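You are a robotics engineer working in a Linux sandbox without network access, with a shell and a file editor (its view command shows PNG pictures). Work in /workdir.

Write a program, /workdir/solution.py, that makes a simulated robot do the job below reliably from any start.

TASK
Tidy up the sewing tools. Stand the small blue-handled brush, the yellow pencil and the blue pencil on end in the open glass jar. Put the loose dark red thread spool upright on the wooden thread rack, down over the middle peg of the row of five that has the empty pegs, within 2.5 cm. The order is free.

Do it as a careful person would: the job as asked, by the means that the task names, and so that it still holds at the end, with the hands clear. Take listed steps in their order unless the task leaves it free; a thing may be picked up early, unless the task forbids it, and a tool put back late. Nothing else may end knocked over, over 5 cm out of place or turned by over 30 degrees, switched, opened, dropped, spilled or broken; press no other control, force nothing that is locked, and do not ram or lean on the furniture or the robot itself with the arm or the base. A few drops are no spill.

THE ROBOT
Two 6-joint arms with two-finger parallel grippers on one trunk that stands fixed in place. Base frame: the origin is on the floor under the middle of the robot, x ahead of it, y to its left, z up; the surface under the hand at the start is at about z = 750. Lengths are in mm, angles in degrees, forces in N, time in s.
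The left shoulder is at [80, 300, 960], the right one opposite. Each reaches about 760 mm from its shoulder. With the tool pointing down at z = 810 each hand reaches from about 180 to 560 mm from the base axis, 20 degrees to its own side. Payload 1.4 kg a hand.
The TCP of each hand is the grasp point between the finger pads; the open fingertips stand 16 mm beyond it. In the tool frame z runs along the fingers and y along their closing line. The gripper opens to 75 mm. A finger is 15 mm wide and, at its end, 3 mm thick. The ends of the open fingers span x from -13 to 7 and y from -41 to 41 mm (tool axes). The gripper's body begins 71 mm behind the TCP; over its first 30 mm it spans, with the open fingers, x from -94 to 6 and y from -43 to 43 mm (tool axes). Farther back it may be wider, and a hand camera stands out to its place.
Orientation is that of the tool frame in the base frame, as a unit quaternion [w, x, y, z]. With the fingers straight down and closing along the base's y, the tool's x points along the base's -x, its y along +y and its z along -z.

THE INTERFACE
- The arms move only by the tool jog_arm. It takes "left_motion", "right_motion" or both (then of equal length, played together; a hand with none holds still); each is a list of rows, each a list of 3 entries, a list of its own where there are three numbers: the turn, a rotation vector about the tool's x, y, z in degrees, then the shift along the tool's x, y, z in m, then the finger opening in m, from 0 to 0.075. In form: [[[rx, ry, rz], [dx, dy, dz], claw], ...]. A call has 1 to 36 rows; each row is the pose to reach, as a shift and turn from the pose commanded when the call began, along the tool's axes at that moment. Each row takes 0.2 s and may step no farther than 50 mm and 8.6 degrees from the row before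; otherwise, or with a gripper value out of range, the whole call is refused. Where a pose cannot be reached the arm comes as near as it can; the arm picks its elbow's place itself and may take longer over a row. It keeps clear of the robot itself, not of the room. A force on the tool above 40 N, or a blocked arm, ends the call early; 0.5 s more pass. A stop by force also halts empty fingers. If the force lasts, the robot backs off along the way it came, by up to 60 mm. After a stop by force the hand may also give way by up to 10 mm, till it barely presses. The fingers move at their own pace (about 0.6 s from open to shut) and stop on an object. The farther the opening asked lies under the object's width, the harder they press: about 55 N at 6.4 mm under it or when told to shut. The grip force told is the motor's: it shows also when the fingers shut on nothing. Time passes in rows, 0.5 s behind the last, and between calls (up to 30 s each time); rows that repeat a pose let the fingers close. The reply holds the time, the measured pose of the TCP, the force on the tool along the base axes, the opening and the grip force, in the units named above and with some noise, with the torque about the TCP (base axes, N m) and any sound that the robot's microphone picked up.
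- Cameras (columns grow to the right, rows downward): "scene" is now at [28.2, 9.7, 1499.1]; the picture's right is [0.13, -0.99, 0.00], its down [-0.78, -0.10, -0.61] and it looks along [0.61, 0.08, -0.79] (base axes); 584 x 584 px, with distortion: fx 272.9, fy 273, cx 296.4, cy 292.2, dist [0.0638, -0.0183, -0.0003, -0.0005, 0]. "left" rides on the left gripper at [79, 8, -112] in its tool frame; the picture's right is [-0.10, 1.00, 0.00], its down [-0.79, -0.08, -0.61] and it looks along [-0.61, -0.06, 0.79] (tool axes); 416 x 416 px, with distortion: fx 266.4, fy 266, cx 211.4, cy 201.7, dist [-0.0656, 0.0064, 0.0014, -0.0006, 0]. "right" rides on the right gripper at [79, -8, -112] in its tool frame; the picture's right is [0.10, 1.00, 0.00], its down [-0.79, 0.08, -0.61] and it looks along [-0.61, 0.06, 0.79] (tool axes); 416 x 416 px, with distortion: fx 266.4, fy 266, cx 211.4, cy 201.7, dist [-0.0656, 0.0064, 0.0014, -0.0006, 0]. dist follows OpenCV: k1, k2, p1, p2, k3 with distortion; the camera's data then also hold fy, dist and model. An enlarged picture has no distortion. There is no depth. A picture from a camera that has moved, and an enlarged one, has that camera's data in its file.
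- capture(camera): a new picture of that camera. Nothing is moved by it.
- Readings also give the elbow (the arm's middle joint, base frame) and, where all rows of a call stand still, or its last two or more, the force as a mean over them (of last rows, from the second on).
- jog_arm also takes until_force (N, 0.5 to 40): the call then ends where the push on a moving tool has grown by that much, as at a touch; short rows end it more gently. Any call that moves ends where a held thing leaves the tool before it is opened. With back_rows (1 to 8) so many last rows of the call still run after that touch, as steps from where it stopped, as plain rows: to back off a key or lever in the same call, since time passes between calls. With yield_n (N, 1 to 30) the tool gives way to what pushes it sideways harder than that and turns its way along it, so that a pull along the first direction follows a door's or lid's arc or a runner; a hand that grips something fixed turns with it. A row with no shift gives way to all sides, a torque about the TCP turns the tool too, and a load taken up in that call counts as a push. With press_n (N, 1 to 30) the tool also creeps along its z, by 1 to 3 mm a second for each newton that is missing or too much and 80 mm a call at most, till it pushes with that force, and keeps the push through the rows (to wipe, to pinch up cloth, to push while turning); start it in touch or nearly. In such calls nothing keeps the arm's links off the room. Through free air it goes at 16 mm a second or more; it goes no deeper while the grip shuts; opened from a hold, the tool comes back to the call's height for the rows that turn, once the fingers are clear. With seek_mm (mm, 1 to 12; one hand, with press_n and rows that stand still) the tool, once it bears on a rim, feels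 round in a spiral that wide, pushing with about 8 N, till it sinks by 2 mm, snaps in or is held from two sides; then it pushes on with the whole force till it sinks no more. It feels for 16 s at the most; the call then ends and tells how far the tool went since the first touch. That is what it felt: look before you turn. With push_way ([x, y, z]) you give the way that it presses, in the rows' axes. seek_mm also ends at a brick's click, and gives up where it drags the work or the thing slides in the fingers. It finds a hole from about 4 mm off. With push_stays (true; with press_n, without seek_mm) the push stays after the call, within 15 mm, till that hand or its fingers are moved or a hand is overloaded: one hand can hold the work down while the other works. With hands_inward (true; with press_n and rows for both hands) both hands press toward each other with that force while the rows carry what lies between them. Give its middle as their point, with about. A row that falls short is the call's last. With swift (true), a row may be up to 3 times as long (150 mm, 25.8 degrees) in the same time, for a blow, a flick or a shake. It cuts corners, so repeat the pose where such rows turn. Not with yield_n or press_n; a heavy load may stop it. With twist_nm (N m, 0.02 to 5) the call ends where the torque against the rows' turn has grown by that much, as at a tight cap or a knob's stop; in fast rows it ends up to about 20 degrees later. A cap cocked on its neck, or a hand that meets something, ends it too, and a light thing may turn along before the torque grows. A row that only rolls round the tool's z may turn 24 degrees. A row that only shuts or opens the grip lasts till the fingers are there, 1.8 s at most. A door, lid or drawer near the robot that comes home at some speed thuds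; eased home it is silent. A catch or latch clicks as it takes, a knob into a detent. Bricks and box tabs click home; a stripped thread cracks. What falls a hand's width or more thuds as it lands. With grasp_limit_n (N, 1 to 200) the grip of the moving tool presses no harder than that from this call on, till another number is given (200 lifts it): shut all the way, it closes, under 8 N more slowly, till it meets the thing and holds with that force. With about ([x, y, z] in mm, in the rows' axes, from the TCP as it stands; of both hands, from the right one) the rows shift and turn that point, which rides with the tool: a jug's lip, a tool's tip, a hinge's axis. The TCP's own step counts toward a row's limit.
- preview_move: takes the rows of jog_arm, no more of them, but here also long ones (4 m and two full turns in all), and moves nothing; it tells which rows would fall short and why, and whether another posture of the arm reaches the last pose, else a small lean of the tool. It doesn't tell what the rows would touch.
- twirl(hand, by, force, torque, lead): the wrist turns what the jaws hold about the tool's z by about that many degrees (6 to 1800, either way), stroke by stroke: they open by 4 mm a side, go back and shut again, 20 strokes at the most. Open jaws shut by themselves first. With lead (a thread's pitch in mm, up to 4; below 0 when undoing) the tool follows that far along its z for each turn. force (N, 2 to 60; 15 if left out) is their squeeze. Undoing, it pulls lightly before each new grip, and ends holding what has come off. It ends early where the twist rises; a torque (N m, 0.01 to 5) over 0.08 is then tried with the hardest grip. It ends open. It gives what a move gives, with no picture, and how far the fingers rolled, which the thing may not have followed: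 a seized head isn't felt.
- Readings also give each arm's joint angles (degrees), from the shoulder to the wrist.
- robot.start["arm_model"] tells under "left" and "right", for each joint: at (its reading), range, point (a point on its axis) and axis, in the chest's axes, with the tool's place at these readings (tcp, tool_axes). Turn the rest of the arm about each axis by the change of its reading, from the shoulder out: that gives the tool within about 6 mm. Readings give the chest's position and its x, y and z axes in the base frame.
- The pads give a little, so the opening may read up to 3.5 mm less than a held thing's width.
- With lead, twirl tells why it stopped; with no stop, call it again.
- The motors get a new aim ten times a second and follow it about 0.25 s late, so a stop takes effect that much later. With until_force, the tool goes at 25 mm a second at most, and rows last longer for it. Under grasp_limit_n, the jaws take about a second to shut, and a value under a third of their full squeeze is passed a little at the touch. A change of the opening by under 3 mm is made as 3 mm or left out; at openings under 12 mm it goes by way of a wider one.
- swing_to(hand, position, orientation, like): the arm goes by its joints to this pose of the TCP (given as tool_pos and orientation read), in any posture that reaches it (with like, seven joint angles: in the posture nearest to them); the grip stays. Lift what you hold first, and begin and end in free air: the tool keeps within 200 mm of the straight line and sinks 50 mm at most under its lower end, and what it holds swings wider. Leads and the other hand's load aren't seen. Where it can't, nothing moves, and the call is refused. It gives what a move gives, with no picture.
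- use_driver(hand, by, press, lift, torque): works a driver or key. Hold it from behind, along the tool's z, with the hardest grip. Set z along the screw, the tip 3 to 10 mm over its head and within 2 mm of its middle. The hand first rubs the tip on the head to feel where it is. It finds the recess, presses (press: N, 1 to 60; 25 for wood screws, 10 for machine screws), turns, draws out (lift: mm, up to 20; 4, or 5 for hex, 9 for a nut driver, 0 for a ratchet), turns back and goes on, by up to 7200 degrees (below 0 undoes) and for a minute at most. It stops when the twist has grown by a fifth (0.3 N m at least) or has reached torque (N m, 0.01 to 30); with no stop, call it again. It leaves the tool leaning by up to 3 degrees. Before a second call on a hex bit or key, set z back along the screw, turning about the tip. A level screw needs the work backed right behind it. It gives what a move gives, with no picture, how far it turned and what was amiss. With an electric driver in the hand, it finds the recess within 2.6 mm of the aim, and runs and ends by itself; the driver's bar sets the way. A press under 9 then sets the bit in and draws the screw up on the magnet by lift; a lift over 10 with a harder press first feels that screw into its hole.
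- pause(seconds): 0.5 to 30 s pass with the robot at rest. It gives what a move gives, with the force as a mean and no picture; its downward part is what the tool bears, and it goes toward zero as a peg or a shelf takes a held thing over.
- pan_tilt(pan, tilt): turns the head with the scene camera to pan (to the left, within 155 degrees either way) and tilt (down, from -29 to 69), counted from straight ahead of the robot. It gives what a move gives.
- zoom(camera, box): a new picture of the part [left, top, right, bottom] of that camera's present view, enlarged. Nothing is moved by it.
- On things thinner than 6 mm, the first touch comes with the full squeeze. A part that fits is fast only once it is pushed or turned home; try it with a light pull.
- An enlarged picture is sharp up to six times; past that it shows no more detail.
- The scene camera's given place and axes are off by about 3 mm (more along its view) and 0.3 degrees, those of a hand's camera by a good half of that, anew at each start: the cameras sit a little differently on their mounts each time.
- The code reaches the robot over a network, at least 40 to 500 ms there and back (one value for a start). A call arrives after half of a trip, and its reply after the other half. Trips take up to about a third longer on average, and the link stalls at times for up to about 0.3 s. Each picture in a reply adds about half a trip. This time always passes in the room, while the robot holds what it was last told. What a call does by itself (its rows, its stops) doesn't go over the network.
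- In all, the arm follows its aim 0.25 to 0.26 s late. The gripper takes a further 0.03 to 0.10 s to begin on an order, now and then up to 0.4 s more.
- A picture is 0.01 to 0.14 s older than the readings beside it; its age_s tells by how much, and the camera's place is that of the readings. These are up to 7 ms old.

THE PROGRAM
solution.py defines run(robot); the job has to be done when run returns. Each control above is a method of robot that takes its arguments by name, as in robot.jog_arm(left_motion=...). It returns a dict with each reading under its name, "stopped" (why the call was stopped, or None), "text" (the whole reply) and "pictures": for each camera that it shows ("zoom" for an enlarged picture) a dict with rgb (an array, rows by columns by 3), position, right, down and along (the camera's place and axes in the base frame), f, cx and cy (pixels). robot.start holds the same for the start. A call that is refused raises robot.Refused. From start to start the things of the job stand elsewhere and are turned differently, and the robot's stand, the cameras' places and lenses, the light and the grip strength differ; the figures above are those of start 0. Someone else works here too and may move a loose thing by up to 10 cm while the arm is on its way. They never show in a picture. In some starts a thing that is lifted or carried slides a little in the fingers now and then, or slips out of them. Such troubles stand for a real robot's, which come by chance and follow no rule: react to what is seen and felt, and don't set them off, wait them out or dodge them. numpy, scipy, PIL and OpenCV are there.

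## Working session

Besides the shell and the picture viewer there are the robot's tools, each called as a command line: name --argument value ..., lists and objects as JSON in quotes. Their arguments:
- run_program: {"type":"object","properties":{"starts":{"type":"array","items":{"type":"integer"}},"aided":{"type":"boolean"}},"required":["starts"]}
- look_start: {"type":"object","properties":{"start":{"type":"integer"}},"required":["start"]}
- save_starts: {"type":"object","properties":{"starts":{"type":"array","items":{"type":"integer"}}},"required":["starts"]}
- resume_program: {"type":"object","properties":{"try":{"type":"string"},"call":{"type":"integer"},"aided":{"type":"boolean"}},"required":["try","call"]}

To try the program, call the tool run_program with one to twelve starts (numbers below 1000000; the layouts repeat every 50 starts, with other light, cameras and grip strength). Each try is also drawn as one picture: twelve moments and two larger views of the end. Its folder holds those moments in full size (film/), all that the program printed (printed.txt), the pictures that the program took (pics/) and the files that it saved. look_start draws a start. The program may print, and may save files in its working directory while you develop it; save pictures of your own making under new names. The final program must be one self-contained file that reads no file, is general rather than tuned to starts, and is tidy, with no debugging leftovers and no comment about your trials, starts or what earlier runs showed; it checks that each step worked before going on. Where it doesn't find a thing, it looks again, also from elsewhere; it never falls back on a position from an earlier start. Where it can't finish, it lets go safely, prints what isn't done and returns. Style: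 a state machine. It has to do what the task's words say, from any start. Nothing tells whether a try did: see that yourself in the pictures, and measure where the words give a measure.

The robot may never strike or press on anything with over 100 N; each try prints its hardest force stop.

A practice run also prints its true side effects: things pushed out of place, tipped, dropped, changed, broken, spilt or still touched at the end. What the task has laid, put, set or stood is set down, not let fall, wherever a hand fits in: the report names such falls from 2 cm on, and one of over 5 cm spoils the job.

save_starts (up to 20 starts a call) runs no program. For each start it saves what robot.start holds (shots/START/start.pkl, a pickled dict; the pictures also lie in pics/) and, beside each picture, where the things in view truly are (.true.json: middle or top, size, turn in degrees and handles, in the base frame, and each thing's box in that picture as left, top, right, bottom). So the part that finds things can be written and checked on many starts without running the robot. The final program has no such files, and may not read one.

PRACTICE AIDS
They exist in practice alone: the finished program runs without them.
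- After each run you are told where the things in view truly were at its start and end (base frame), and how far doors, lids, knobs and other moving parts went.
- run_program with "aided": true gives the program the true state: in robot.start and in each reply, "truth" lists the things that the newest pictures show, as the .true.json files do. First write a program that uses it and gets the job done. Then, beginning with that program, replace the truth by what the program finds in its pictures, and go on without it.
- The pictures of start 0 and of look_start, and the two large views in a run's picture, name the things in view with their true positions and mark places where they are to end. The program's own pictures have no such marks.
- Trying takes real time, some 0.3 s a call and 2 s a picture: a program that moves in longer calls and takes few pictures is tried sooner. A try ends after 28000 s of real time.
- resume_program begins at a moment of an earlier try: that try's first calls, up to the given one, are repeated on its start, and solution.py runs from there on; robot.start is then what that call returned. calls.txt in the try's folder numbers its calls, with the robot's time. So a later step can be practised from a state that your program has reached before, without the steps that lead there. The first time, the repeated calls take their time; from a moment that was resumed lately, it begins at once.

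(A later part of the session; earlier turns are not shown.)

```bash
cd /workdir; cat src/a_base.py
```

```text
"""Tidy up the sewing tools: brush and pencils into the jar, the loose spool onto its peg.

The scene camera maps the table. Each arm then finds its true pose by matching the wood grain
in its hand camera against that map. A state machine (class Job) takes the things one by one,
looks again before every grasp and every insertion, and checks each step before it goes on.

Lengths are in mm. Angles are in radians in the arithmetic and in degrees where so named.
A pose is a 4 x 4 matrix in the base frame.
"""
import copy
import functools
import itertools
import math
from dataclasses import dataclass

import cv2
import numpy as np
from scipy.spatial.transform import Rotation

TABLE = 750.0
UP = np.array([0.0, 0.0, 1.0])
DEG = math.pi / 180


# --------------------------------------------------------------------------------- geometry

def unit(v):
    v = np.asarray(v, float)
    return v / np.maximum(np.linalg.norm(v, axis=-1, keepdims=True), 1e-9)


def turn(vector):
    return cv2.Rodrigues(np.asarray(vector, float))[0]


def pose(position=(0, 0, 0), axes=None):
    matrix = np.eye(4)
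    matrix[:3, 3] = position
    if axes is not None:
        matrix[:3, :3] = axes
    return matrix


def inverse(matrix):
    return pose(-matrix[:3, :3].T @ matrix[:3, 3], matrix[:3, :3].T)


def carry(matrix, points):
    return np.asarray(points, float) @ matrix[:3, :3].T + matrix[:3, 3]


def shifted(matrix, shift):
    return pose(shift) @ matrix


def nudge(six):
    """A small pose change from three shifts and a rotation vector."""
    return pose(six[:3], turn(six[3:]))


def heading(angle):
    return np.array([math.cos(angle), math.sin(angle), 0.0])


def bearing(vector):
    return math.atan2(vector[1], vector[0])


def level(point, z):
    return np.array([point[0], point[1], z], float)


def tool_axes(yaw, pitch):
    """Fingers down at pitch 0; more pitch points them toward yaw and lowers the hand camera."""
    return turn(UP * yaw) @ turn([0, -pitch, 0]) @ np.diag([-1.0, 1.0, -1.0])


def circle(radius, count, z=0.0):
    angles = np.arange(count) * 2 * math.pi / count
    return np.stack([radius * np.cos(angles), radius * np.sin(angles), np.full(count, z)], 1)


def robust_fit(residual, start, mean, covariance, scales):
    """Gauss-Newton with a Gaussian prior and Cauchy weights; gives the fit and its covariance."""
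    prior = np.linalg.inv(covariance)
    steps = np.diag(1e-3 * np.sqrt(np.diag(covariance)))
    x = np.array(start, float)
    information = prior
    for scale in scales:
        r = residual(x)
        slope = np.stack([(residual(x + step) - r) / step.sum() for step in steps], 1)
        weight = 1 / (1 + (r / scale) ** 2)
        information = prior + slope.T @ (weight[:, None] * slope)
        x -= np.linalg.solve(information, slope.T @ (weight * r) + prior @ (x - mean))
    return x, np.linalg.inv(information)


# --------------------------------------------------------------------------------- pictures

def camera_pose(picture):
    u, _, v = np.linalg.svd(np.stack([picture[k] for k in ("right", "down", "along")], 1))
    return pose(picture["position"], u @ v)


class View:
    """A picture, the pose of its camera and a mask of the pixels that are to be left out."""

    def __init__(self, picture, placed):
        self.picture = picture
        self.pose = placed
        self.rgb = np.asarray(picture["rgb"], np.float32)
        self.focal = np.array([picture["f"], picture.get("fy", picture["f"])], float)
        self.middle = np.array([picture["cx"], picture["cy"]], float)
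        self.dist = np.asarray(picture.get("dist", np.zeros(5)), float)
        self.size = np.array(self.rgb.shape[1::-1])
        self.cover = np.zeros(self.rgb.shape[:2], np.uint8)

    @property
    def eye(self):
        return self.pose[:3, 3]

    def project(self, points):
        """Pixels of points; those behind or far beside the camera land outside the picture."""
        local = (np.asarray(points, float) - self.eye) @ self.pose[:3, :3]
        depth = np.maximum(local[..., 2], 1e-3)
        x, y = local[..., 0] / depth, local[..., 1] / depth
        k1, k2, p1, p2, k3 = self.dist
        r2 = np.minimum(x * x + y * y, 3.0)
        radial = 1 + r2 * (k1 + r2 * (k2 + r2 * k3))
        x, y = np.clip(x, -9, 9), np.clip(y, -9, 9)
        bent = np.stack([x * radial + 2 * p1 * x * y + p2 * (r2 + 2 * x * x),
                         y * radial + 2 * p2 * x * y + p1 * (r2 + 2 * y * y)], -1)
        return bent * self.focal + self.middle

    def local_rays(self, pixels):
        flat = (np.asarray(pixels, float).reshape(-1, 1, 2) - self.middle) / self.focal
        flat = cv2.undistortPoints(flat, np.eye(3), self.dist)[:, 0]
        return np.c_[flat, np.ones(len(flat))]

    def margin(self, pixels):
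        """How far inside the picture these pixels lie."""
        return np.minimum(pixels, self.size - 1 - pixels).min(-1)

    def sample(self, pixels, image=None):
        image = self.rgb if image is None else image
        grid = np.asarray(pixels, np.float32)
        return cv2.remap(image, grid[..., 0], grid[..., 1], cv2.INTER_LINEAR,
                         borderMode=cv2.BORDER_REPLICATE)

    def shows(self, pixels):
        return (self.margin(pixels) > 2) & (self.sample(pixels, self.cover) == 0)

    def without(self, solids, margin=2.5):
        """This view with what the convex solids hide left out, and a margin in mm round it."""
        view = copy.copy(self)
        view.cover = self.cover.copy()
        for points in solids:
            depth = (points - self.eye) @ self.pose[:3, 2]
            if depth.min() > 25:
                outline = cv2.convexHull(np.rint(self.project(points)).astype(np.int32))
                cv2.fillConvexPoly(view.cover, outline, 1)
                cv2.polylines(view.cover, [outline], True, 1, int(1 + 2 * margin * self.focal[0] / depth.mean()))
        return view


def meet_level(eye, rays, z):
    return eye + rays * ((z - eye[2]) / rays[..., 2:])


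class Sheet:
    """Pictures laid onto a plane at 1 mm a cell: rows along its x, columns along its y."""

    def __init__(self, views, plane, rows, columns):
        self.plane = plane
        self.corner = np.array([rows[0], columns[0]], float)
        cells = np.stack(np.meshgrid(np.arange(rows[1] - rows[0]),
                                     np.arange(columns[1] - columns[0]), indexing="ij"), -1)
        self.points = self.place(cells)
        total = np.zeros(self.points.shape, np.float32)
        weights = np.zeros(self.points.shape[:2], np.float32)
        for view in views:
            pixels = view.project(self.points)
            weight = np.minimum(view.margin(pixels), 60).astype(np.float32) * view.shows(pixels)
            total += view.sample(pixels) * weight[..., None]
            weights += weight
        self.seen = weights > 0
        self.rgb = total / np.maximum(weights, 1e-6)[..., None]

    @classmethod
    def around(cls, views, middle, radius):
        reach = (-int(radius), int(radius) + 1)
        return cls(views, pose(middle), reach, reach)

    def place(self, cells):
        flat = np.asarray(cells, float) + self.corner
        return flat @ self.plane[:3, :2].T + self.plane[:3, 3]

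    def cell(self, points):
        return carry(inverse(self.plane), points)[..., :2] - self.corner

    def at(self, image, points):
        """The nearest cells' values; zero off the sheet."""
        cells = np.rint(self.cell(points)).astype(int)
        inside = ((cells >= 0) & (cells < image.shape[:2])).all(-1)
        cells = cells * inside[..., None]
        return image[cells[..., 0], cells[..., 1]] * inside


def blur(image, sigma):
    return cv2.GaussianBlur(np.asarray(image, np.float32), (0, 0), sigma)


def disc(radius):
    return cv2.getStructuringElement(cv2.MORPH_ELLIPSE, (2 * radius + 1, 2 * radius + 1))


def shrink(mask, radius):
    return cv2.erode(mask.astype(np.uint8), disc(radius)) > 0


def grow(mask, radius):
    return cv2.dilate(mask.astype(np.uint8), disc(radius)) > 0


def tones(rgb):
    """Log brightness, log red over green and log green over blue."""
    logs = np.log(np.asarray(rgb, np.float32) + 8)
    return np.stack([logs.mean(-1), logs[..., 0] - logs[..., 1], logs[..., 1] - logs[..., 2]], -1)


# -------------------------------------------------------------------------------------- arms

FINGER_TIP = 15.0


def solid(first, second, step):
    """Points that fill the space between two rectangles, each given as x0, x1, y0, y1, z."""
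    def spread(low, high):
        return np.linspace(low, high, 1 + math.ceil(np.max(np.abs(np.subtract(high, low))) / step))

    return np.array([(x, y, z) for x0, x1, y0, y1, z in spread(first, second)
                     for x in spread(x0, x1) for y in spread(y0, y1)])


@functools.lru_cache(maxsize=None)
def hand_parts(opening):
    """Convex pieces of the hand in the tool frame: fingers, body, motor, camera and wrist."""
    profile = [(FINGER_TIP, -4, 3), (0, -16, 5), (-15, -29, 7), (-30, -42, 12), (-45, -62, 20), (-60, -97, 28)]
    parts = []
    for side in (-1, 1):
        cuts = [(front, 6.5, side * opening / 2, side * (opening / 2 + thick), z) for z, front, thick in profile]
        parts += [solid(a, b, 6 if a[4] >= 0 else 12) for a, b in zip(cuts, cuts[1:])]
    boxes = [(-97, 6.5, 46, -60, -92), (-72, -16, 28, -92, -150), (-14, 80, 12, -118, -134),
             (74, 103, 24, -109, -139)]
    parts += [solid((x0, x1, -y, y, z0), (x0, x1, -y, y, z1), 15) for x0, x1, y, z0, z1 in boxes]
    parts.append(np.vstack([circle(80, 24, z) for z in (-165, -200, -235)]) + [-44, 0, 0])
    return parts


@functools.lru_cache(maxsize=None)
def hand_points(opening):
    return np.vstack(hand_parts(opening))


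class Kinematics:
    """A six-joint arm: base turn, three pitches in one plane, a side tilt and a roll."""

    JOINTS = [0, 1, 3, 4, 5, 6]
    DOWN = np.diag([-1.0, 1.0, -1.0])

    def __init__(self, model, chest):
        at = np.radians(model["at"])[self.JOINTS]
        points = np.array(model["point"])[self.JOINTS] + chest
        self.limits = np.radians(model["range"])[self.JOINTS]
        self.sense = math.copysign(1.0, model["axis"][0][2])
        self.base = level(points[0], points[1][2])
        local = (points - self.base) @ turn(UP * self.sense * at[0])
        upper, fore = local[2] - local[1], local[3] - local[2]
        self.shoulder = local[1][0]
        self.upper, self.fore = np.linalg.norm(upper), np.linalg.norm(fore)
        self.crook = at[1] + at[2] - math.atan2(fore[0], fore[2])
        self.wrist = (local[4] - local[3]) @ self.link(at[1:4].sum())
        self.tool = np.zeros(3)
        self.tool = np.array(model["tool_axes"]) @ (model["tcp"] + chest - self.forward(at)[:3, 3])

    @staticmethod
    def link(pitch):
        return np.array([math.sin(pitch), 0.0, math.cos(pitch)])

    def chain(self, q):
        """Shoulder, elbow, wrist and wrist cross, and the tool's axes."""
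        swing = turn(UP * self.sense * q[0])
        pitch = q[1] + q[2] + q[3]
        links = np.array([[self.shoulder, 0, 0], self.upper * self.link(q[1]),
                          self.fore * self.link(q[1] + q[2] - self.crook),
                          self.wrist * self.link(pitch)])
        axes = (swing @ turn([0, pitch - math.pi, 0])
                @ turn([self.sense * (math.pi / 2 - q[4]), 0, 0])
                @ turn(-UP * self.sense * q[5]) @ self.DOWN)
        return self.base + np.cumsum(links, 0) @ swing.T, axes

    def forward(self, q):
        points, axes = self.chain(q)
        return pose(points[3] + axes @ self.tool, axes)

    def solve(self, target):
        """Joint angles for a pose, or None where it is out of reach. Limits are not applied."""
        cross = carry(target, -self.tool) - self.base
        swing = bearing(cross)
        m = turn(-UP * swing) @ target[:3, :3] @ self.DOWN
        pitch = math.atan2(m[0, 2], m[2, 2]) + math.pi
        tilt = math.asin(np.clip(-m[1, 2], -1, 1))
        roll = math.atan2(m[1, 0], m[1, 1])
        wrist = (np.array([math.hypot(cross[0], cross[1]) - self.shoulder, 0, cross[2]])
                 - self.wrist * self.link(pitch))
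        cosine = (wrist @ wrist - self.upper ** 2 - self.fore ** 2) / (2 * self.upper * self.fore)
        if abs(cosine) >= 1:
            return None
        bend = math.acos(cosine)
        first = math.atan2(wrist[0], wrist[2]) - math.atan2(self.fore * math.sin(bend),
                                                            self.upper + self.fore * cosine)
        second = bend + self.crook
        return np.array([self.sense * swing, first, second, pitch - first - second,
                         math.pi / 2 - self.sense * tilt, -self.sense * roll])

    def loads(self, q):
        """Rough gravity torques (N m) on the shoulder, elbow, wrist pitch and wrist tilt."""
        points, axes = self.chain(q)
        hand = points[3] + axes @ [0, 0, 50]
        masses = np.array([1.5, 1.0, 0.4, 1.0])
        middles = np.array([points[:2].mean(0), points[1:3].mean(0), points[2], hand])
        out = heading(self.sense * q[0])
        torques = [masses[k:] @ ((middles[k:] - points[k]) @ out) for k in range(3)]
        across = (hand - points[3]) @ np.cross(UP, out)
        torques.append(-self.sense * math.cos(q[1] + q[2] + q[3]) * across * masses[3])
        return np.array(torques) * 9.81e-3

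    def room(self, q):
        """Degrees that the tightest joint has left; a nearly straight elbow counts as a limit."""
        if q is None:
            return -math.inf
        spare = np.minimum(q - self.limits[:, 0], self.limits[:, 1] - q) / DEG
        return min(spare.min(), (q[2] - self.crook) / DEG - 20, spare[4] - 15)


class Calibration:
    """A Kalman filter over the errors of the scene camera's place and of both arms' readings."""

    SCENE = slice(0, 6)
    OFFSET, SLACK, FLEX, MOUNT = slice(0, 6), slice(6, 12), slice(12, 16), slice(16, 22)
    ARM = {"left": slice(6, 28), "right": slice(28, 50)}
    SLACK_SPREAD = 0.15 * DEG

    def __init__(self):
        flex = np.array([0.03, 0.08, 0.5, 0.5]) * DEG
        arm_mean = np.r_[np.zeros(12), flex, np.zeros(6)]
        arm_spread = np.r_[[1.5 * DEG] * 6, [self.SLACK_SPREAD] * 6, flex + 0.02 * DEG,
                           [2.0] * 3, [0.2 * DEG] * 3]
        self.state = np.r_[np.zeros(6), arm_mean, arm_mean]
        self.covariance = np.diag(np.r_[3, 3, 4, [0.3 * DEG] * 3, arm_spread, arm_spread] ** 2)

    def scene_pose(self, told, state=None):
        return told @ nudge((self.state if state is None else state)[self.SCENE])

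    def joint_error(self, arm, q, state=None):
        own = (self.state if state is None else state)[self.ARM[arm.side]]
        return own[self.OFFSET] + own[self.SLACK] + np.r_[0, own[self.FLEX] * arm.kin.loads(q), 0]

    def hand_camera(self, arm, q, state=None):
        own = (self.state if state is None else state)[self.ARM[arm.side]]
        tool = arm.kin.forward(q + self.joint_error(arm, q, state))
        return tool @ arm.mount @ nudge(own[self.MOUNT])

    def forget_slack(self, side, travelled):
        """The part of the error that belongs to one posture fades as the arm moves on."""
        keep = math.exp(-travelled / (30 * DEG))
        index = np.arange(len(self.state))[self.ARM[side]][self.SLACK]
        self.state[index] *= keep
        self.covariance[index, :] *= keep
        self.covariance[:, index] *= keep
        self.covariance[index, index] += (1 - keep ** 2) * self.SLACK_SPREAD ** 2


class Arm:
    """Moves one arm in true coordinates, leading each joint by the width of its friction."""

    FRICTION = np.array([0.2, 0.78, 0.43, 0.3, 0.3, 0.28]) * DEG
    MAX_ROWS = 36

    def __init__(self, robot, side, calibration):
        start = robot.start
        self.robot, self.side, self.calibration = robot, side, calibration
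        self.kin = Kinematics(start["arm_model"][side], np.array(start["chest position"]))
        self.reply = start
        self.mount = inverse(self.read_pose()) @ camera_pose(start["pictures"][side])
        self.aim = self.q
        self.claw = 75.0
        self.in_step = True

    def read_pose(self):
        w, x, y, z = self.reply[self.side + "_orientation"]
        return pose(self.reply[self.side + "_tool_pos"],
                    Rotation.from_quat([x, y, z, w]).as_matrix())

    @property
    def q(self):
        q = self.kin.solve(self.read_pose())
        return np.radians(self.reply[self.side + "_joint angles"])[self.kin.JOINTS] if q is None else q

    @property
    def opening(self):
        return self.reply[self.side + "_opening"]

    def pose_at(self, q):
        return self.kin.forward(q + self.calibration.joint_error(self, q))

    @property
    def pose(self):
        return self.pose_at(self.q)

    def solids(self):
        tool = self.pose
        return [carry(tool, part) for part in hand_parts(round(self.opening))]

    def solve(self, target):
        """The joint readings at which the tool truly stands at target, or None."""
        true = self.kin.solve(target)
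        if true is None:
            return None
        q = true - self.calibration.joint_error(self, true)
        return true - self.calibration.joint_error(self, q)

    def play(self, aims, **options):
        """Send joint aims as rows. False where the robot ended the call early."""
        for first in range(0, len(aims), self.MAX_ROWS):
            part = aims[first:first + self.MAX_ROWS]
            back = inverse(self.kin.forward(self.aim))
            steps = [back @ self.kin.forward(aim) for aim in part]
            rows = [[Rotation.from_matrix(step[:3, :3]).as_rotvec(degrees=True).tolist(),
                     (step[:3, 3] / 1000).tolist(), self.claw / 1000] for step in steps]
            self.reply = self.robot.jog_arm(**{self.side + "_motion": rows}, **options)
            self.aim = part[-1]
            if self.reply["stopped"]:
                self.take_up()
                return False
        return True

    def take_up(self):
        """After a stop the commanded pose is unknown: make it the pose that is read."""
        here = self.read_pose()
        x, y, z, w = Rotation.from_matrix(here[:3, :3]).as_quat().tolist()
        self.aim = self.q
        try:
            self.reply = self.robot.swing_to(hand=self.side, position=here[:3, 3].tolist(),
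                                             orientation=[w, x, y, z])
        except self.robot.Refused:
            pass

    def follow(self, path, speed=150.0):
        """Go through joint waypoints from the present posture, at about speed mm/s at most."""
        path = np.array([self.q, *path])
        poses = [self.kin.forward(q) for q in path]
        effort = [max(np.linalg.norm(b[:3, 3] - a[:3, 3]), 280 * np.abs(q1 - q0).max(),
                      330 * np.linalg.norm(cv2.Rodrigues(a[:3, :3].T @ b[:3, :3])[0]), 1e-3)
                  for a, b, q0, q1 in zip(poses, poses[1:], path, path[1:])]
        marks = np.r_[0, np.cumsum(effort)]
        count = math.ceil(marks[-1] / (0.2 * speed) * math.pi / 2)
        eased = marks[-1] * (1 - np.cos(np.arange(1, count + 1) * math.pi / count)) / 2
        wanted = np.stack([np.interp(eased, marks, joint) for joint in path.T], 1)
        lead = np.clip(self.aim - path[0], -self.FRICTION, self.FRICTION)
        aims = []
        for before, q in zip([path[0], *wanted], wanted):
            lead = np.clip(lead + 6 * (q - before), -self.FRICTION, self.FRICTION)
            aims.append(q + lead)
        return self.play(aims + aims[-1:])

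    def line(self, target, start=None):
        """Joint waypoints along the straight way to target, or None where it can't be gone."""
        start = self.pose if start is None else start
        shift = target[:3, 3] - start[:3, 3]
        twist = Rotation.from_matrix(target[:3, :3] @ start[:3, :3].T).as_rotvec()
        count = math.ceil(max(np.linalg.norm(shift) / 12, np.linalg.norm(twist) / (4 * DEG), 1))
        path = [self.solve(pose(start[:3, 3] + t * shift, turn(t * twist) @ start[:3, :3]))
                for t in np.arange(1, count + 1) / count]
        return None if any(q is None for q in path) else path

    def glide(self, target, speed=100.0):
        path = self.line(target)
        return path is not None and self.follow(path, speed)

    def miss(self, target):
        return np.linalg.norm(self.pose[:3, 3] - target[:3, 3])

    def grip(self, opening, **options):
        rows = 2 + math.ceil(abs(opening - self.opening) / 20)
        self.claw = float(opening)
        return self.play([self.aim] * rows, **options)
```

```bash
cd /workdir; cat src/b_sight.py src/d_plan.py
```

```text
# ------------------------------------------------------------------------------- the cameras

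class Sight:
    """Takes pictures, keeps the map of the table and calibrates the arms against it."""

    MAP_ROWS, MAP_COLUMNS = (220, 840), (-520, 520)
    MAP_SPOTS = [(x, y, TABLE) for x in (400, 660) for y in (-390, -130, 130, 390)]

    def __init__(self, robot, calibration):
        self.robot, self.calibration = robot, calibration
        self.whole = robot.start["pictures"]["scene"]
        self.map = self.map_grain = self.map_bare = None
        self.wood = {}
        self.last_posture = {}

    def aim_head(self, pan=0.0, tilt=55.0):
        self.robot.pan_tilt(pan=pan, tilt=tilt)
        self.whole = self.robot.capture(camera="scene")["pictures"]["scene"]

    def placed(self, picture):
        return View(picture, self.calibration.scene_pose(camera_pose(picture)))

    def zoom(self, camera, whole, point, radius):
        half = whole.focal[0] * radius / np.linalg.norm(point - whole.eye)
        half = int(min(half, whole.size.min() / 2 - 1))
        u, v = np.clip(np.rint(whole.project(point)), half, whole.size - 1 - half).astype(int).tolist()
        reply = self.robot.zoom(camera=camera, box=[u - half, v - half, u + half, v + half])
        return reply["pictures"]["zoom"]

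    def scene(self, point, radius=180):
        """An enlarged scene picture round a point."""
        return self.placed(self.zoom("scene", self.placed(self.whole), np.array(point, float), radius))

    def survey(self):
        return [self.scene(spot) for spot in self.MAP_SPOTS]

    def make_map(self, views):
        as_told = [View(view.picture, camera_pose(view.picture)) for view in views]
        self.map = Sheet(as_told, pose(UP * TABLE), self.MAP_ROWS, self.MAP_COLUMNS)
        self.map_eye = as_told[0].pose
        tone = tones(blur(self.map.rgb, 1.2))
        x, y = self.map.points[..., 0], self.map.points[..., 1]
        middle = self.map.seen & (abs(x - 470) < 110) & (abs(y) < 350)
        self.wood = dict.fromkeys(("scene", "left", "right"), np.median(tone[middle], 0))
        self.map_bare = self.map.seen & self.woodlike(tone, self.wood["scene"])
        self.map_grain = self.grain(self.map.rgb, shrink(self.map_bare, 2))

    @staticmethod
    def woodlike(tone, wood):
        light, red, green = np.moveaxis(tone - wood, -1, 0)
        return (light > -0.65) & (light < 0.5) & (abs(red) < 0.09) & (abs(green) < 0.11)

    @staticmethod
    def grain(rgb, valid):
        """The fine texture of the valid cells, brought to an even contrast."""
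        weight = valid.astype(np.float32)

        def smooth(image, sigma):
            return blur(image * weight, sigma) / np.maximum(blur(weight, sigma), 1e-3)

        light = tones(rgb)[..., 0]
        fine = np.clip(smooth(light, 1.2) - smooth(light, 6), -0.06, 0.06)
        return fine / np.sqrt(smooth(fine * fine, 10) + 1e-5) * weight

    def hand(self, arm):
        """A picture of the hand's camera, and whether the table's grain confirmed its pose."""
        picture = self.robot.capture(camera=arm.side)["pictures"][arm.side]
        q = self.posture(arm, picture)
        matched = self.align(arm, picture, q)
        return View(picture, self.calibration.hand_camera(arm, q)).without(arm.solids()), matched

    @staticmethod
    def posture(arm, picture):
        q = arm.kin.solve(camera_pose(picture) @ inverse(arm.mount))
        return arm.q if q is None else q

    def align(self, arm, picture, q):
        cal = self.calibration
        first = arm.side not in self.last_posture
        if not first:
            cal.forget_slack(arm.side, np.linalg.norm(q - self.last_posture[arm.side]) + 0.2 * DEG)
            self.last_posture[arm.side] = q
        for twist in (0, 3, -3, 6, -6) if first else (0,):
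            state = cal.state.copy()
            state[cal.ARM[arm.side].start + 5] += twist * DEG
            passes = [(42, 28), (12, 22), (5, 20)] if first else [(14, 24), (5, 20)]
            fit = self.fit_grain(arm, picture, q, state, passes)
            if fit is not None:
                cal.state, cal.covariance = fit
                self.last_posture[arm.side] = q
                return True
        return False

    def fit_grain(self, arm, picture, q, state, passes):
        cal = self.calibration
        for reach, half in passes:
            view = View(picture, cal.hand_camera(arm, q, state))
            scene = cal.scene_pose(self.map_eye, state)
            found = self.match_grain(arm.side, view, scene, reach, half)
            if len(found[0]) < 12:
                return None
            hand_rays, scene_rays, sharpness = found

            def residual(x):
                ends = [meet_level(eye[:3, 3], rays @ eye[:3, :3].T, TABLE)[:, :2]
                        for eye, rays in ((cal.hand_camera(arm, q, x), hand_rays),
                                          (cal.scene_pose(self.map_eye, x), scene_rays))]
                return np.einsum("nij,nj->ni", sharpness, ends[0] - ends[1]).ravel()

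            scales = np.geomspace(reach / 3, 0.6, 8 if reach > 20 else 4)
            state, covariance = robust_fit(residual, state, cal.state, cal.covariance, scales)
        agreeing = np.abs(residual(state)).reshape(-1, 2).max(1) < 0.7
        return (state, covariance) if agreeing.sum() >= 20 and agreeing.mean() > 0.6 else None

    def match_grain(self, side, view, scene, reach, half):
        """Patches of bare table found in both the hand picture and the map, as pairs of rays."""
        def map_rays(points):
            return (points - self.map_eye[:3, 3]) @ self.map_eye[:3, :3]

        points = meet_level(scene[:3, 3], map_rays(self.map.points) @ scene[:3, :3].T, TABLE)
        pixels = view.project(points)
        near = np.linalg.norm(points - view.eye, axis=-1) < min(380, 3.2 * (view.eye[2] - TABLE))
        valid = self.map_bare & near & (view.margin(pixels) > 3) & (pixels[..., 1] < 0.7 * view.size[1])
        clear = valid & (pixels[..., 1] < 0.38 * view.size[1])
        pairs = []
        if clear.sum() > 2000:
            rgb = view.sample(pixels)
            tone = tones(blur(rgb, 1.2))
            self.wood[side] = np.median(tone[clear], 0)
            valid = shrink(valid & self.woodlike(tone, self.wood[side]), 2)
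            texture = self.grain(rgb, valid)
            cover = cv2.blur(valid.astype(np.float32), (2 * half + 1, 2 * half + 1))
            edge = reach + half
            spots = np.argwhere((valid & (cover > 0.7))[edge:-edge:12, edge:-edge:12]) * 12 + edge
            for i, j in spots:
                peak = self.best_shift(self.map_grain[i - edge:i + edge + 1, j - edge:j + edge + 1],
                                       texture[i - half:i + half + 1, j - half:j + half + 1])
                if peak is not None:
                    pairs.append((pixels[i, j], self.map.place([i, j] + peak[0] - reach), peak[1]))
        if not pairs:
            return [], [], []
        pixels, places, sharpness = (np.array(column) for column in zip(*pairs))
        return view.local_rays(pixels), map_rays(places), sharpness

    @staticmethod
    def best_shift(region, patch):
        """Where patch fits region best, and a matrix that weighs a miss by the peak's sharpness."""
        score = cv2.matchTemplate(region, patch, cv2.TM_CCOEFF_NORMED)
        i, j = np.unravel_index(score.argmax(), score.shape)
        if score[i, j] < 0.45 or min(i, j) == 0 or max(i, j) == len(score) - 1:
            return None
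        s = score[i - 1:i + 2, j - 1:j + 2].astype(float)
        mixed = (s[0, 2] + s[2, 0] - s[0, 0] - s[2, 2]) / 4
        bend = np.array([[2 * s[1, 1] - s[0, 1] - s[2, 1], mixed], [mixed, 2 * s[1, 1] - s[1, 0] - s[1, 2]]])
        values, vectors = np.linalg.eigh(bend)
        if values[0] < 1e-4:
            return None
        offset = np.linalg.solve(bend, [(s[2, 1] - s[0, 1]) / 2, (s[1, 2] - s[1, 0]) / 2])
        return [i, j] + np.clip(offset, -1, 1), (vectors * np.sqrt(values / values[1])).T


# ---------------------------------------------------------------------------------- planning

class World:
    """Where things are, and how far a set of points keeps from them."""

    BOARD = np.array([45.0, 105.0])

    def __init__(self):
        self.rack = self.jar = None
        self.full_pegs, self.other_spools = [], []
        self.things = dict.fromkeys((*STICKS, SPOOL))

    def racked_spools(self):
        if self.rack is None:
            return []
        return [Rod(carry(self.rack, peg), UP, SPOOL_LENGTH, SPOOL_RADIUS) for peg in self.full_pegs]

    def off_board(self, points):
        """How far points lie beyond the edges of the rack's board, along its two sides."""
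        local = carry(inverse(self.rack), points)[..., :2] - [ROW_GAP / 2, 0]
        return np.maximum(np.abs(local) - self.BOARD, 0)

    def floor(self, point):
        return TABLE if self.rack is None or self.off_board(point).any() else BOARD_Z

    def obstacles(self, without):
        rods = [rod for kind, rod in self.things.items() if kind != without and rod is not None]
        if self.jar is not None:
            rods += [Rod(self.jar, UP, RING_Z - TABLE, JAR_RADIUS, JAR_RADIUS - 4),
                     Rod(level(self.jar, RING_Z - 8), UP, JAR_TOP - RING_Z + 8, RING_RADIUS, JAR_MOUTH)]
        if self.rack is not None:
            rods += [Rod(carry(self.rack, peg), UP, PEG_TOP - BOARD_Z, PEG_RADIUS) for peg in PEGS[:5]]
        return rods + self.racked_spools() + self.other_spools

    def clearance(self, points, without=None):
        """The least distance from the points to anything on the table, up to 40 mm."""
        least = 40.0
        for rod in self.obstacles(without):
            near = points[points[:, 2] < max(rod.end[2], rod.at(rod.length)[2]) + 40]
            least = rod.distance(near).min(initial=least)
        if self.rack is not None:
            outside = np.c_[self.off_board(points), np.maximum(points[:, 2] - BOARD_Z, 0)]
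            least = min(least, np.linalg.norm(outside, axis=1).min())
        return least


def choose(candidates):
    """Of (merit, plan) pairs the first with full merit, else the best above zero, else (0, None)."""
    best = (0.0, None)
    for candidate in candidates:
        if candidate[0] > best[0]:
            best = candidate
        if best[0] >= 1:
            break
    return best


def slide(rod, place):
    """The motion over the table that takes a rod to a place."""
    spin = turn(UP * (bearing(place.way) - bearing(rod.way)) * (abs(rod.way[2]) < 0.7))
    return pose(level(place.middle - spin @ rod.middle, 0), spin)


def foot_first(held):
    """A held rod, measured from the end that is to go down."""
    return held if held.way @ [1, 0, 0.7] < 0 else held.reversed()


@dataclass
class Visit:
    """A tool pose where the hand closes or opens, and the pose from which it is approached."""
    arm: Arm
    over: np.ndarray
    down: np.ndarray
    opening: int

    def moved(self, matrix):
        return Visit(self.arm, matrix @ self.over, matrix @ self.down, self.opening)


class Planner:
    """Chooses grasps, places and ways that keep clear of things and of the joints' limits."""

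    SIDE_LIMIT = 620.0
    REACHES = {BRUSH: (88, 93), YELLOW_PENCIL: (128, 115, 142), BLUE_PENCIL: (128, 115, 142),
               SPOOL: (36, 42)}

    def __init__(self, world, sight):
        self.world, self.sight = world, sight

    def ease(self, visit, kind):
        """1 or more where a visit is comfortable, 0 or less where it can't be made."""
        poses = [visit.down, (visit.down + visit.over) / 2, visit.over]
        room = min(visit.arm.kin.room(visit.arm.solve(p)) for p in poses[::2])
        if room < 2:
            return 0.0
        hand = hand_points(visit.opening)
        bulk = carry(visit.down, hand[hand[:, 2] < -55])
        gap = min(self.world.clearance(carry(p, hand), kind) for p in poses)
        return min((room - 2) / 7, (gap - 1.5) / 6, (bulk[:, 2].min() - TABLE - 12) / 12,
                   (self.SIDE_LIMIT - np.abs(bulk[:, 1]).max()) / 20)

    def grasps(self, arm, kind, rod, pitches, reaches):
        """Visits that take the rod where it lies or stands, the handiest first."""
        if abs(rod.way[2]) > 0.7:
            for yaw, pitch, spare in itertools.product((0, -20, 20, -45, 45, -75, 75), (25, 15), (30, 14)):
                down = pose(rod.middle + UP * (rod.length / 2 - 16), tool_axes(yaw * DEG, pitch * DEG))
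                yield Visit(arm, shifted(down, UP * 50), down, round(kind.width + spare))
            return
        for pitch, reach, spare, lying in itertools.product(pitches, reaches, (24, 13), (rod, rod.reversed())):
            axes = tool_axes(bearing(lying.way), pitch * DEG)
            tip = pose(lying.at(reach), axes)
            lowest = carry(tip, [[-4, 0, 0], [6.5, 0, 0]])[:, 2].min()
            beyond = (lowest - self.world.floor(tip[:3, 3]) - (5 if kind is SPOOL else 0)) / -axes[2, 2]
            down = tip @ pose([0, 0, beyond - FINGER_TIP])
            yield Visit(arm, shifted(down, UP * 55), down, round(kind.width + spare))

    @staticmethod
    def standing(held, foot, yaw, lean):
        """The tool pose that stands a held rod on foot, leaning away from the hand."""
        rod = foot_first(held)
        axes = tool_axes(yaw, math.atan2(rod.way[2], -rod.way[0]) + math.pi / 2 - lean)
        return pose(foot - axes @ rod.end, axes)

    def jar_visits(self, arm, kind, held, variant):
        """Ways into the jar; each variant but the first keeps to one place on its floor."""
        feet = [(-4, 0), (-10, 0), (-6, 7), (-6, -7)] if kind is BRUSH else [
            (-10, 9), (-10, -9), (-14, 0), (-4, 12), (-4, -12), (-20, 0)]
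        feet = [feet[variant % len(feet)]] if variant else feet
        for yaw, lean, (ahead, left) in itertools.product((25, 40, 12, 55, 0, 70, -15, -35), (10, 15, 5), feet):
            foot = carry(pose(level(self.world.jar, JAR_FLOOR + 3), turn(UP * yaw * DEG)), [ahead, left, 0])
            down = self.standing(held, foot, yaw * DEG, lean * DEG)
            rod = foot_first(held).moved(down)
            visit = Visit(arm, shifted(down, rod.way * (JAR_TOP - JAR_FLOOR + 22)), down, round(kind.width + 10))
            ease = self.ease(visit, kind)
            if ease > 0:
                bare = Rod(rod.end, rod.way, rod.length + 60, rod.radius).skin()
                ease = min(ease, max(0.05, (self.world.clearance(bare, kind) + 3) / 9))
            yield ease, visit

    def showing(self, arm, kind, held):
        """A pose beside the jar in which the scene camera sees a held stick from its side."""
        sight_line = bearing(self.world.jar - self.sight.map_eye[:3, 3])

        def rated():
            for aside, askew in itertools.product((-90, -60, -125, 90), (45, 60, 33)):
                foot = level(self.world.jar + 90 * heading(sight_line + aside * DEG), JAR_TOP + 10)
                tool = self.standing(held, foot, sight_line + askew * DEG, 15 * DEG)
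                yield self.ease(Visit(arm, tool, tool, round(kind.width)), kind), tool

        return choose(rated())[1]

    def peg_visits(self, arm, held):
        for yaw in (0, -15, 15, -30, 30):
            down = self.standing(held, self.world.rack[:3, 3], bearing(self.world.rack[:3, 0]) + yaw * DEG, 0)
            visit = Visit(arm, shifted(down, UP * (PEG_TOP - BOARD_Z + 18)), down, round(SPOOL.width + 12))
            yield self.ease(visit, SPOOL), visit

    def delivery(self, arm, kind, held, variant=0):
        """The best visit that leaves a held thing where it belongs, with its merit."""
        return choose(self.peg_visits(arm, held) if kind is SPOOL else self.jar_visits(arm, kind, held, variant))

    def direct(self, arm, kind, rod, known=None):
        """The best grasp from which the thing can go straight to its place, with its merit."""
        known = {} if known is None else known

        def rated():
            pitches = (-35, -28) if kind is SPOOL else (-15, -25, -5, 5)
            for visit in self.grasps(arm, kind, rod, pitches, self.REACHES[kind]):
                ease = self.ease(visit, kind)
                if ease > 0:
                    held = foot_first(rod.moved(inverse(visit.down)))
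                    key = tuple(np.rint(np.r_[held.end, 50 * held.way]))
                    if key not in known:
                        known[key] = self.delivery(arm, kind, held)[0]
                    yield min(ease, known[key]), visit

        return choose(rated())

    def resting_places(self, arm, kind, rod):
        """Places on bare wood from which that arm could take the rod straight to its goal."""
        bare, known = shrink(grow(self.sight.map_bare, 9), 40), {}
        spots = [level((x, y * arm.kin.sense), rod.middle[2])
                 for x in range(340, 521, 20) for y in range(-400, 61, 25)]
        for spot in sorted(spots, key=lambda p: np.linalg.norm(p - rod.middle) + abs(p[0] - 420)):
            for way in (heading(angle * DEG) for angle in (90, 60, 120, 30, 150)):
                place = Rod(spot - way * rod.length / 2, way, rod.length, rod.radius)
                skin = place.skin()
                if (self.sight.map.at(bare, skin).all() and self.world.clearance(skin, kind) > 25
                        and self.direct(arm, kind, place, known)[0] >= 1):
                    yield place

    def detour(self, arms, kind, rod):
        """A grasp and a place to lay the thing down so that the first arm can take it from there."""
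        places = list(itertools.islice(self.resting_places(arms[0], kind, rod), 60))
        reaches = np.array([0.5, 0.62, 0.38, 0.75, 0.25, 0.88, 0.12]) * rod.length

        def rated():
            for arm in arms:
                for visit in self.grasps(arm, kind, rod, (0, 15, -15, 30, 45), reaches):
                    ease = self.ease(visit, kind)
                    if ease > 0:
                        merit, rest = choose((self.ease(rest, kind), rest) for rest in
                                             (visit.moved(slide(rod, lying)) for place in places
                                              for lying in (place, place.reversed())))
                        yield min(ease, merit), (visit, rest)

        return choose(rated())

    def plan(self, arms, kind, rod):
        """A grasp and, where the thing has to be laid down and taken anew, the place for that."""
        merit, visit = self.direct(arms[0], kind, rod)
        if merit < 0.6:
            other_merit, visits = self.detour(arms, kind, rod)
            if other_merit > merit:
                return visits
        return visit, None

    def route(self, arm, target, held=None, kind=None):
        """Joint waypoints to target that keep hand and load clear of everything, or None."""
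        start, points = arm.pose, hand_points(round(max(arm.opening, arm.claw)))
        if held is not None:
            points = np.vstack([points, held.skin()])

        def gap(tool):
            placed = carry(tool, points)
            return min(self.world.clearance(placed, kind), placed[:, 2].min() - TABLE)

        least = min(20, gap(start) - 1.5, gap(target) - 1.5)
        for leave, arrive in sorted(itertools.product((0, 35, 80, 140), repeat=2), key=sum):
            high = shifted(target, UP * arrive)
            rise, fall = arm.line(shifted(start, UP * leave)), arm.line(target, high)
            if rise is None or fall is None or arm.solve(high) is None:
                continue
            path = [*rise, *np.linspace(rise[-1], arm.solve(high), 30)[1:], *fall]
            if all(arm.kin.room(q) > 0 and gap(arm.pose_at(q)) > least for q in path[1:]):
                return path
        return None
```

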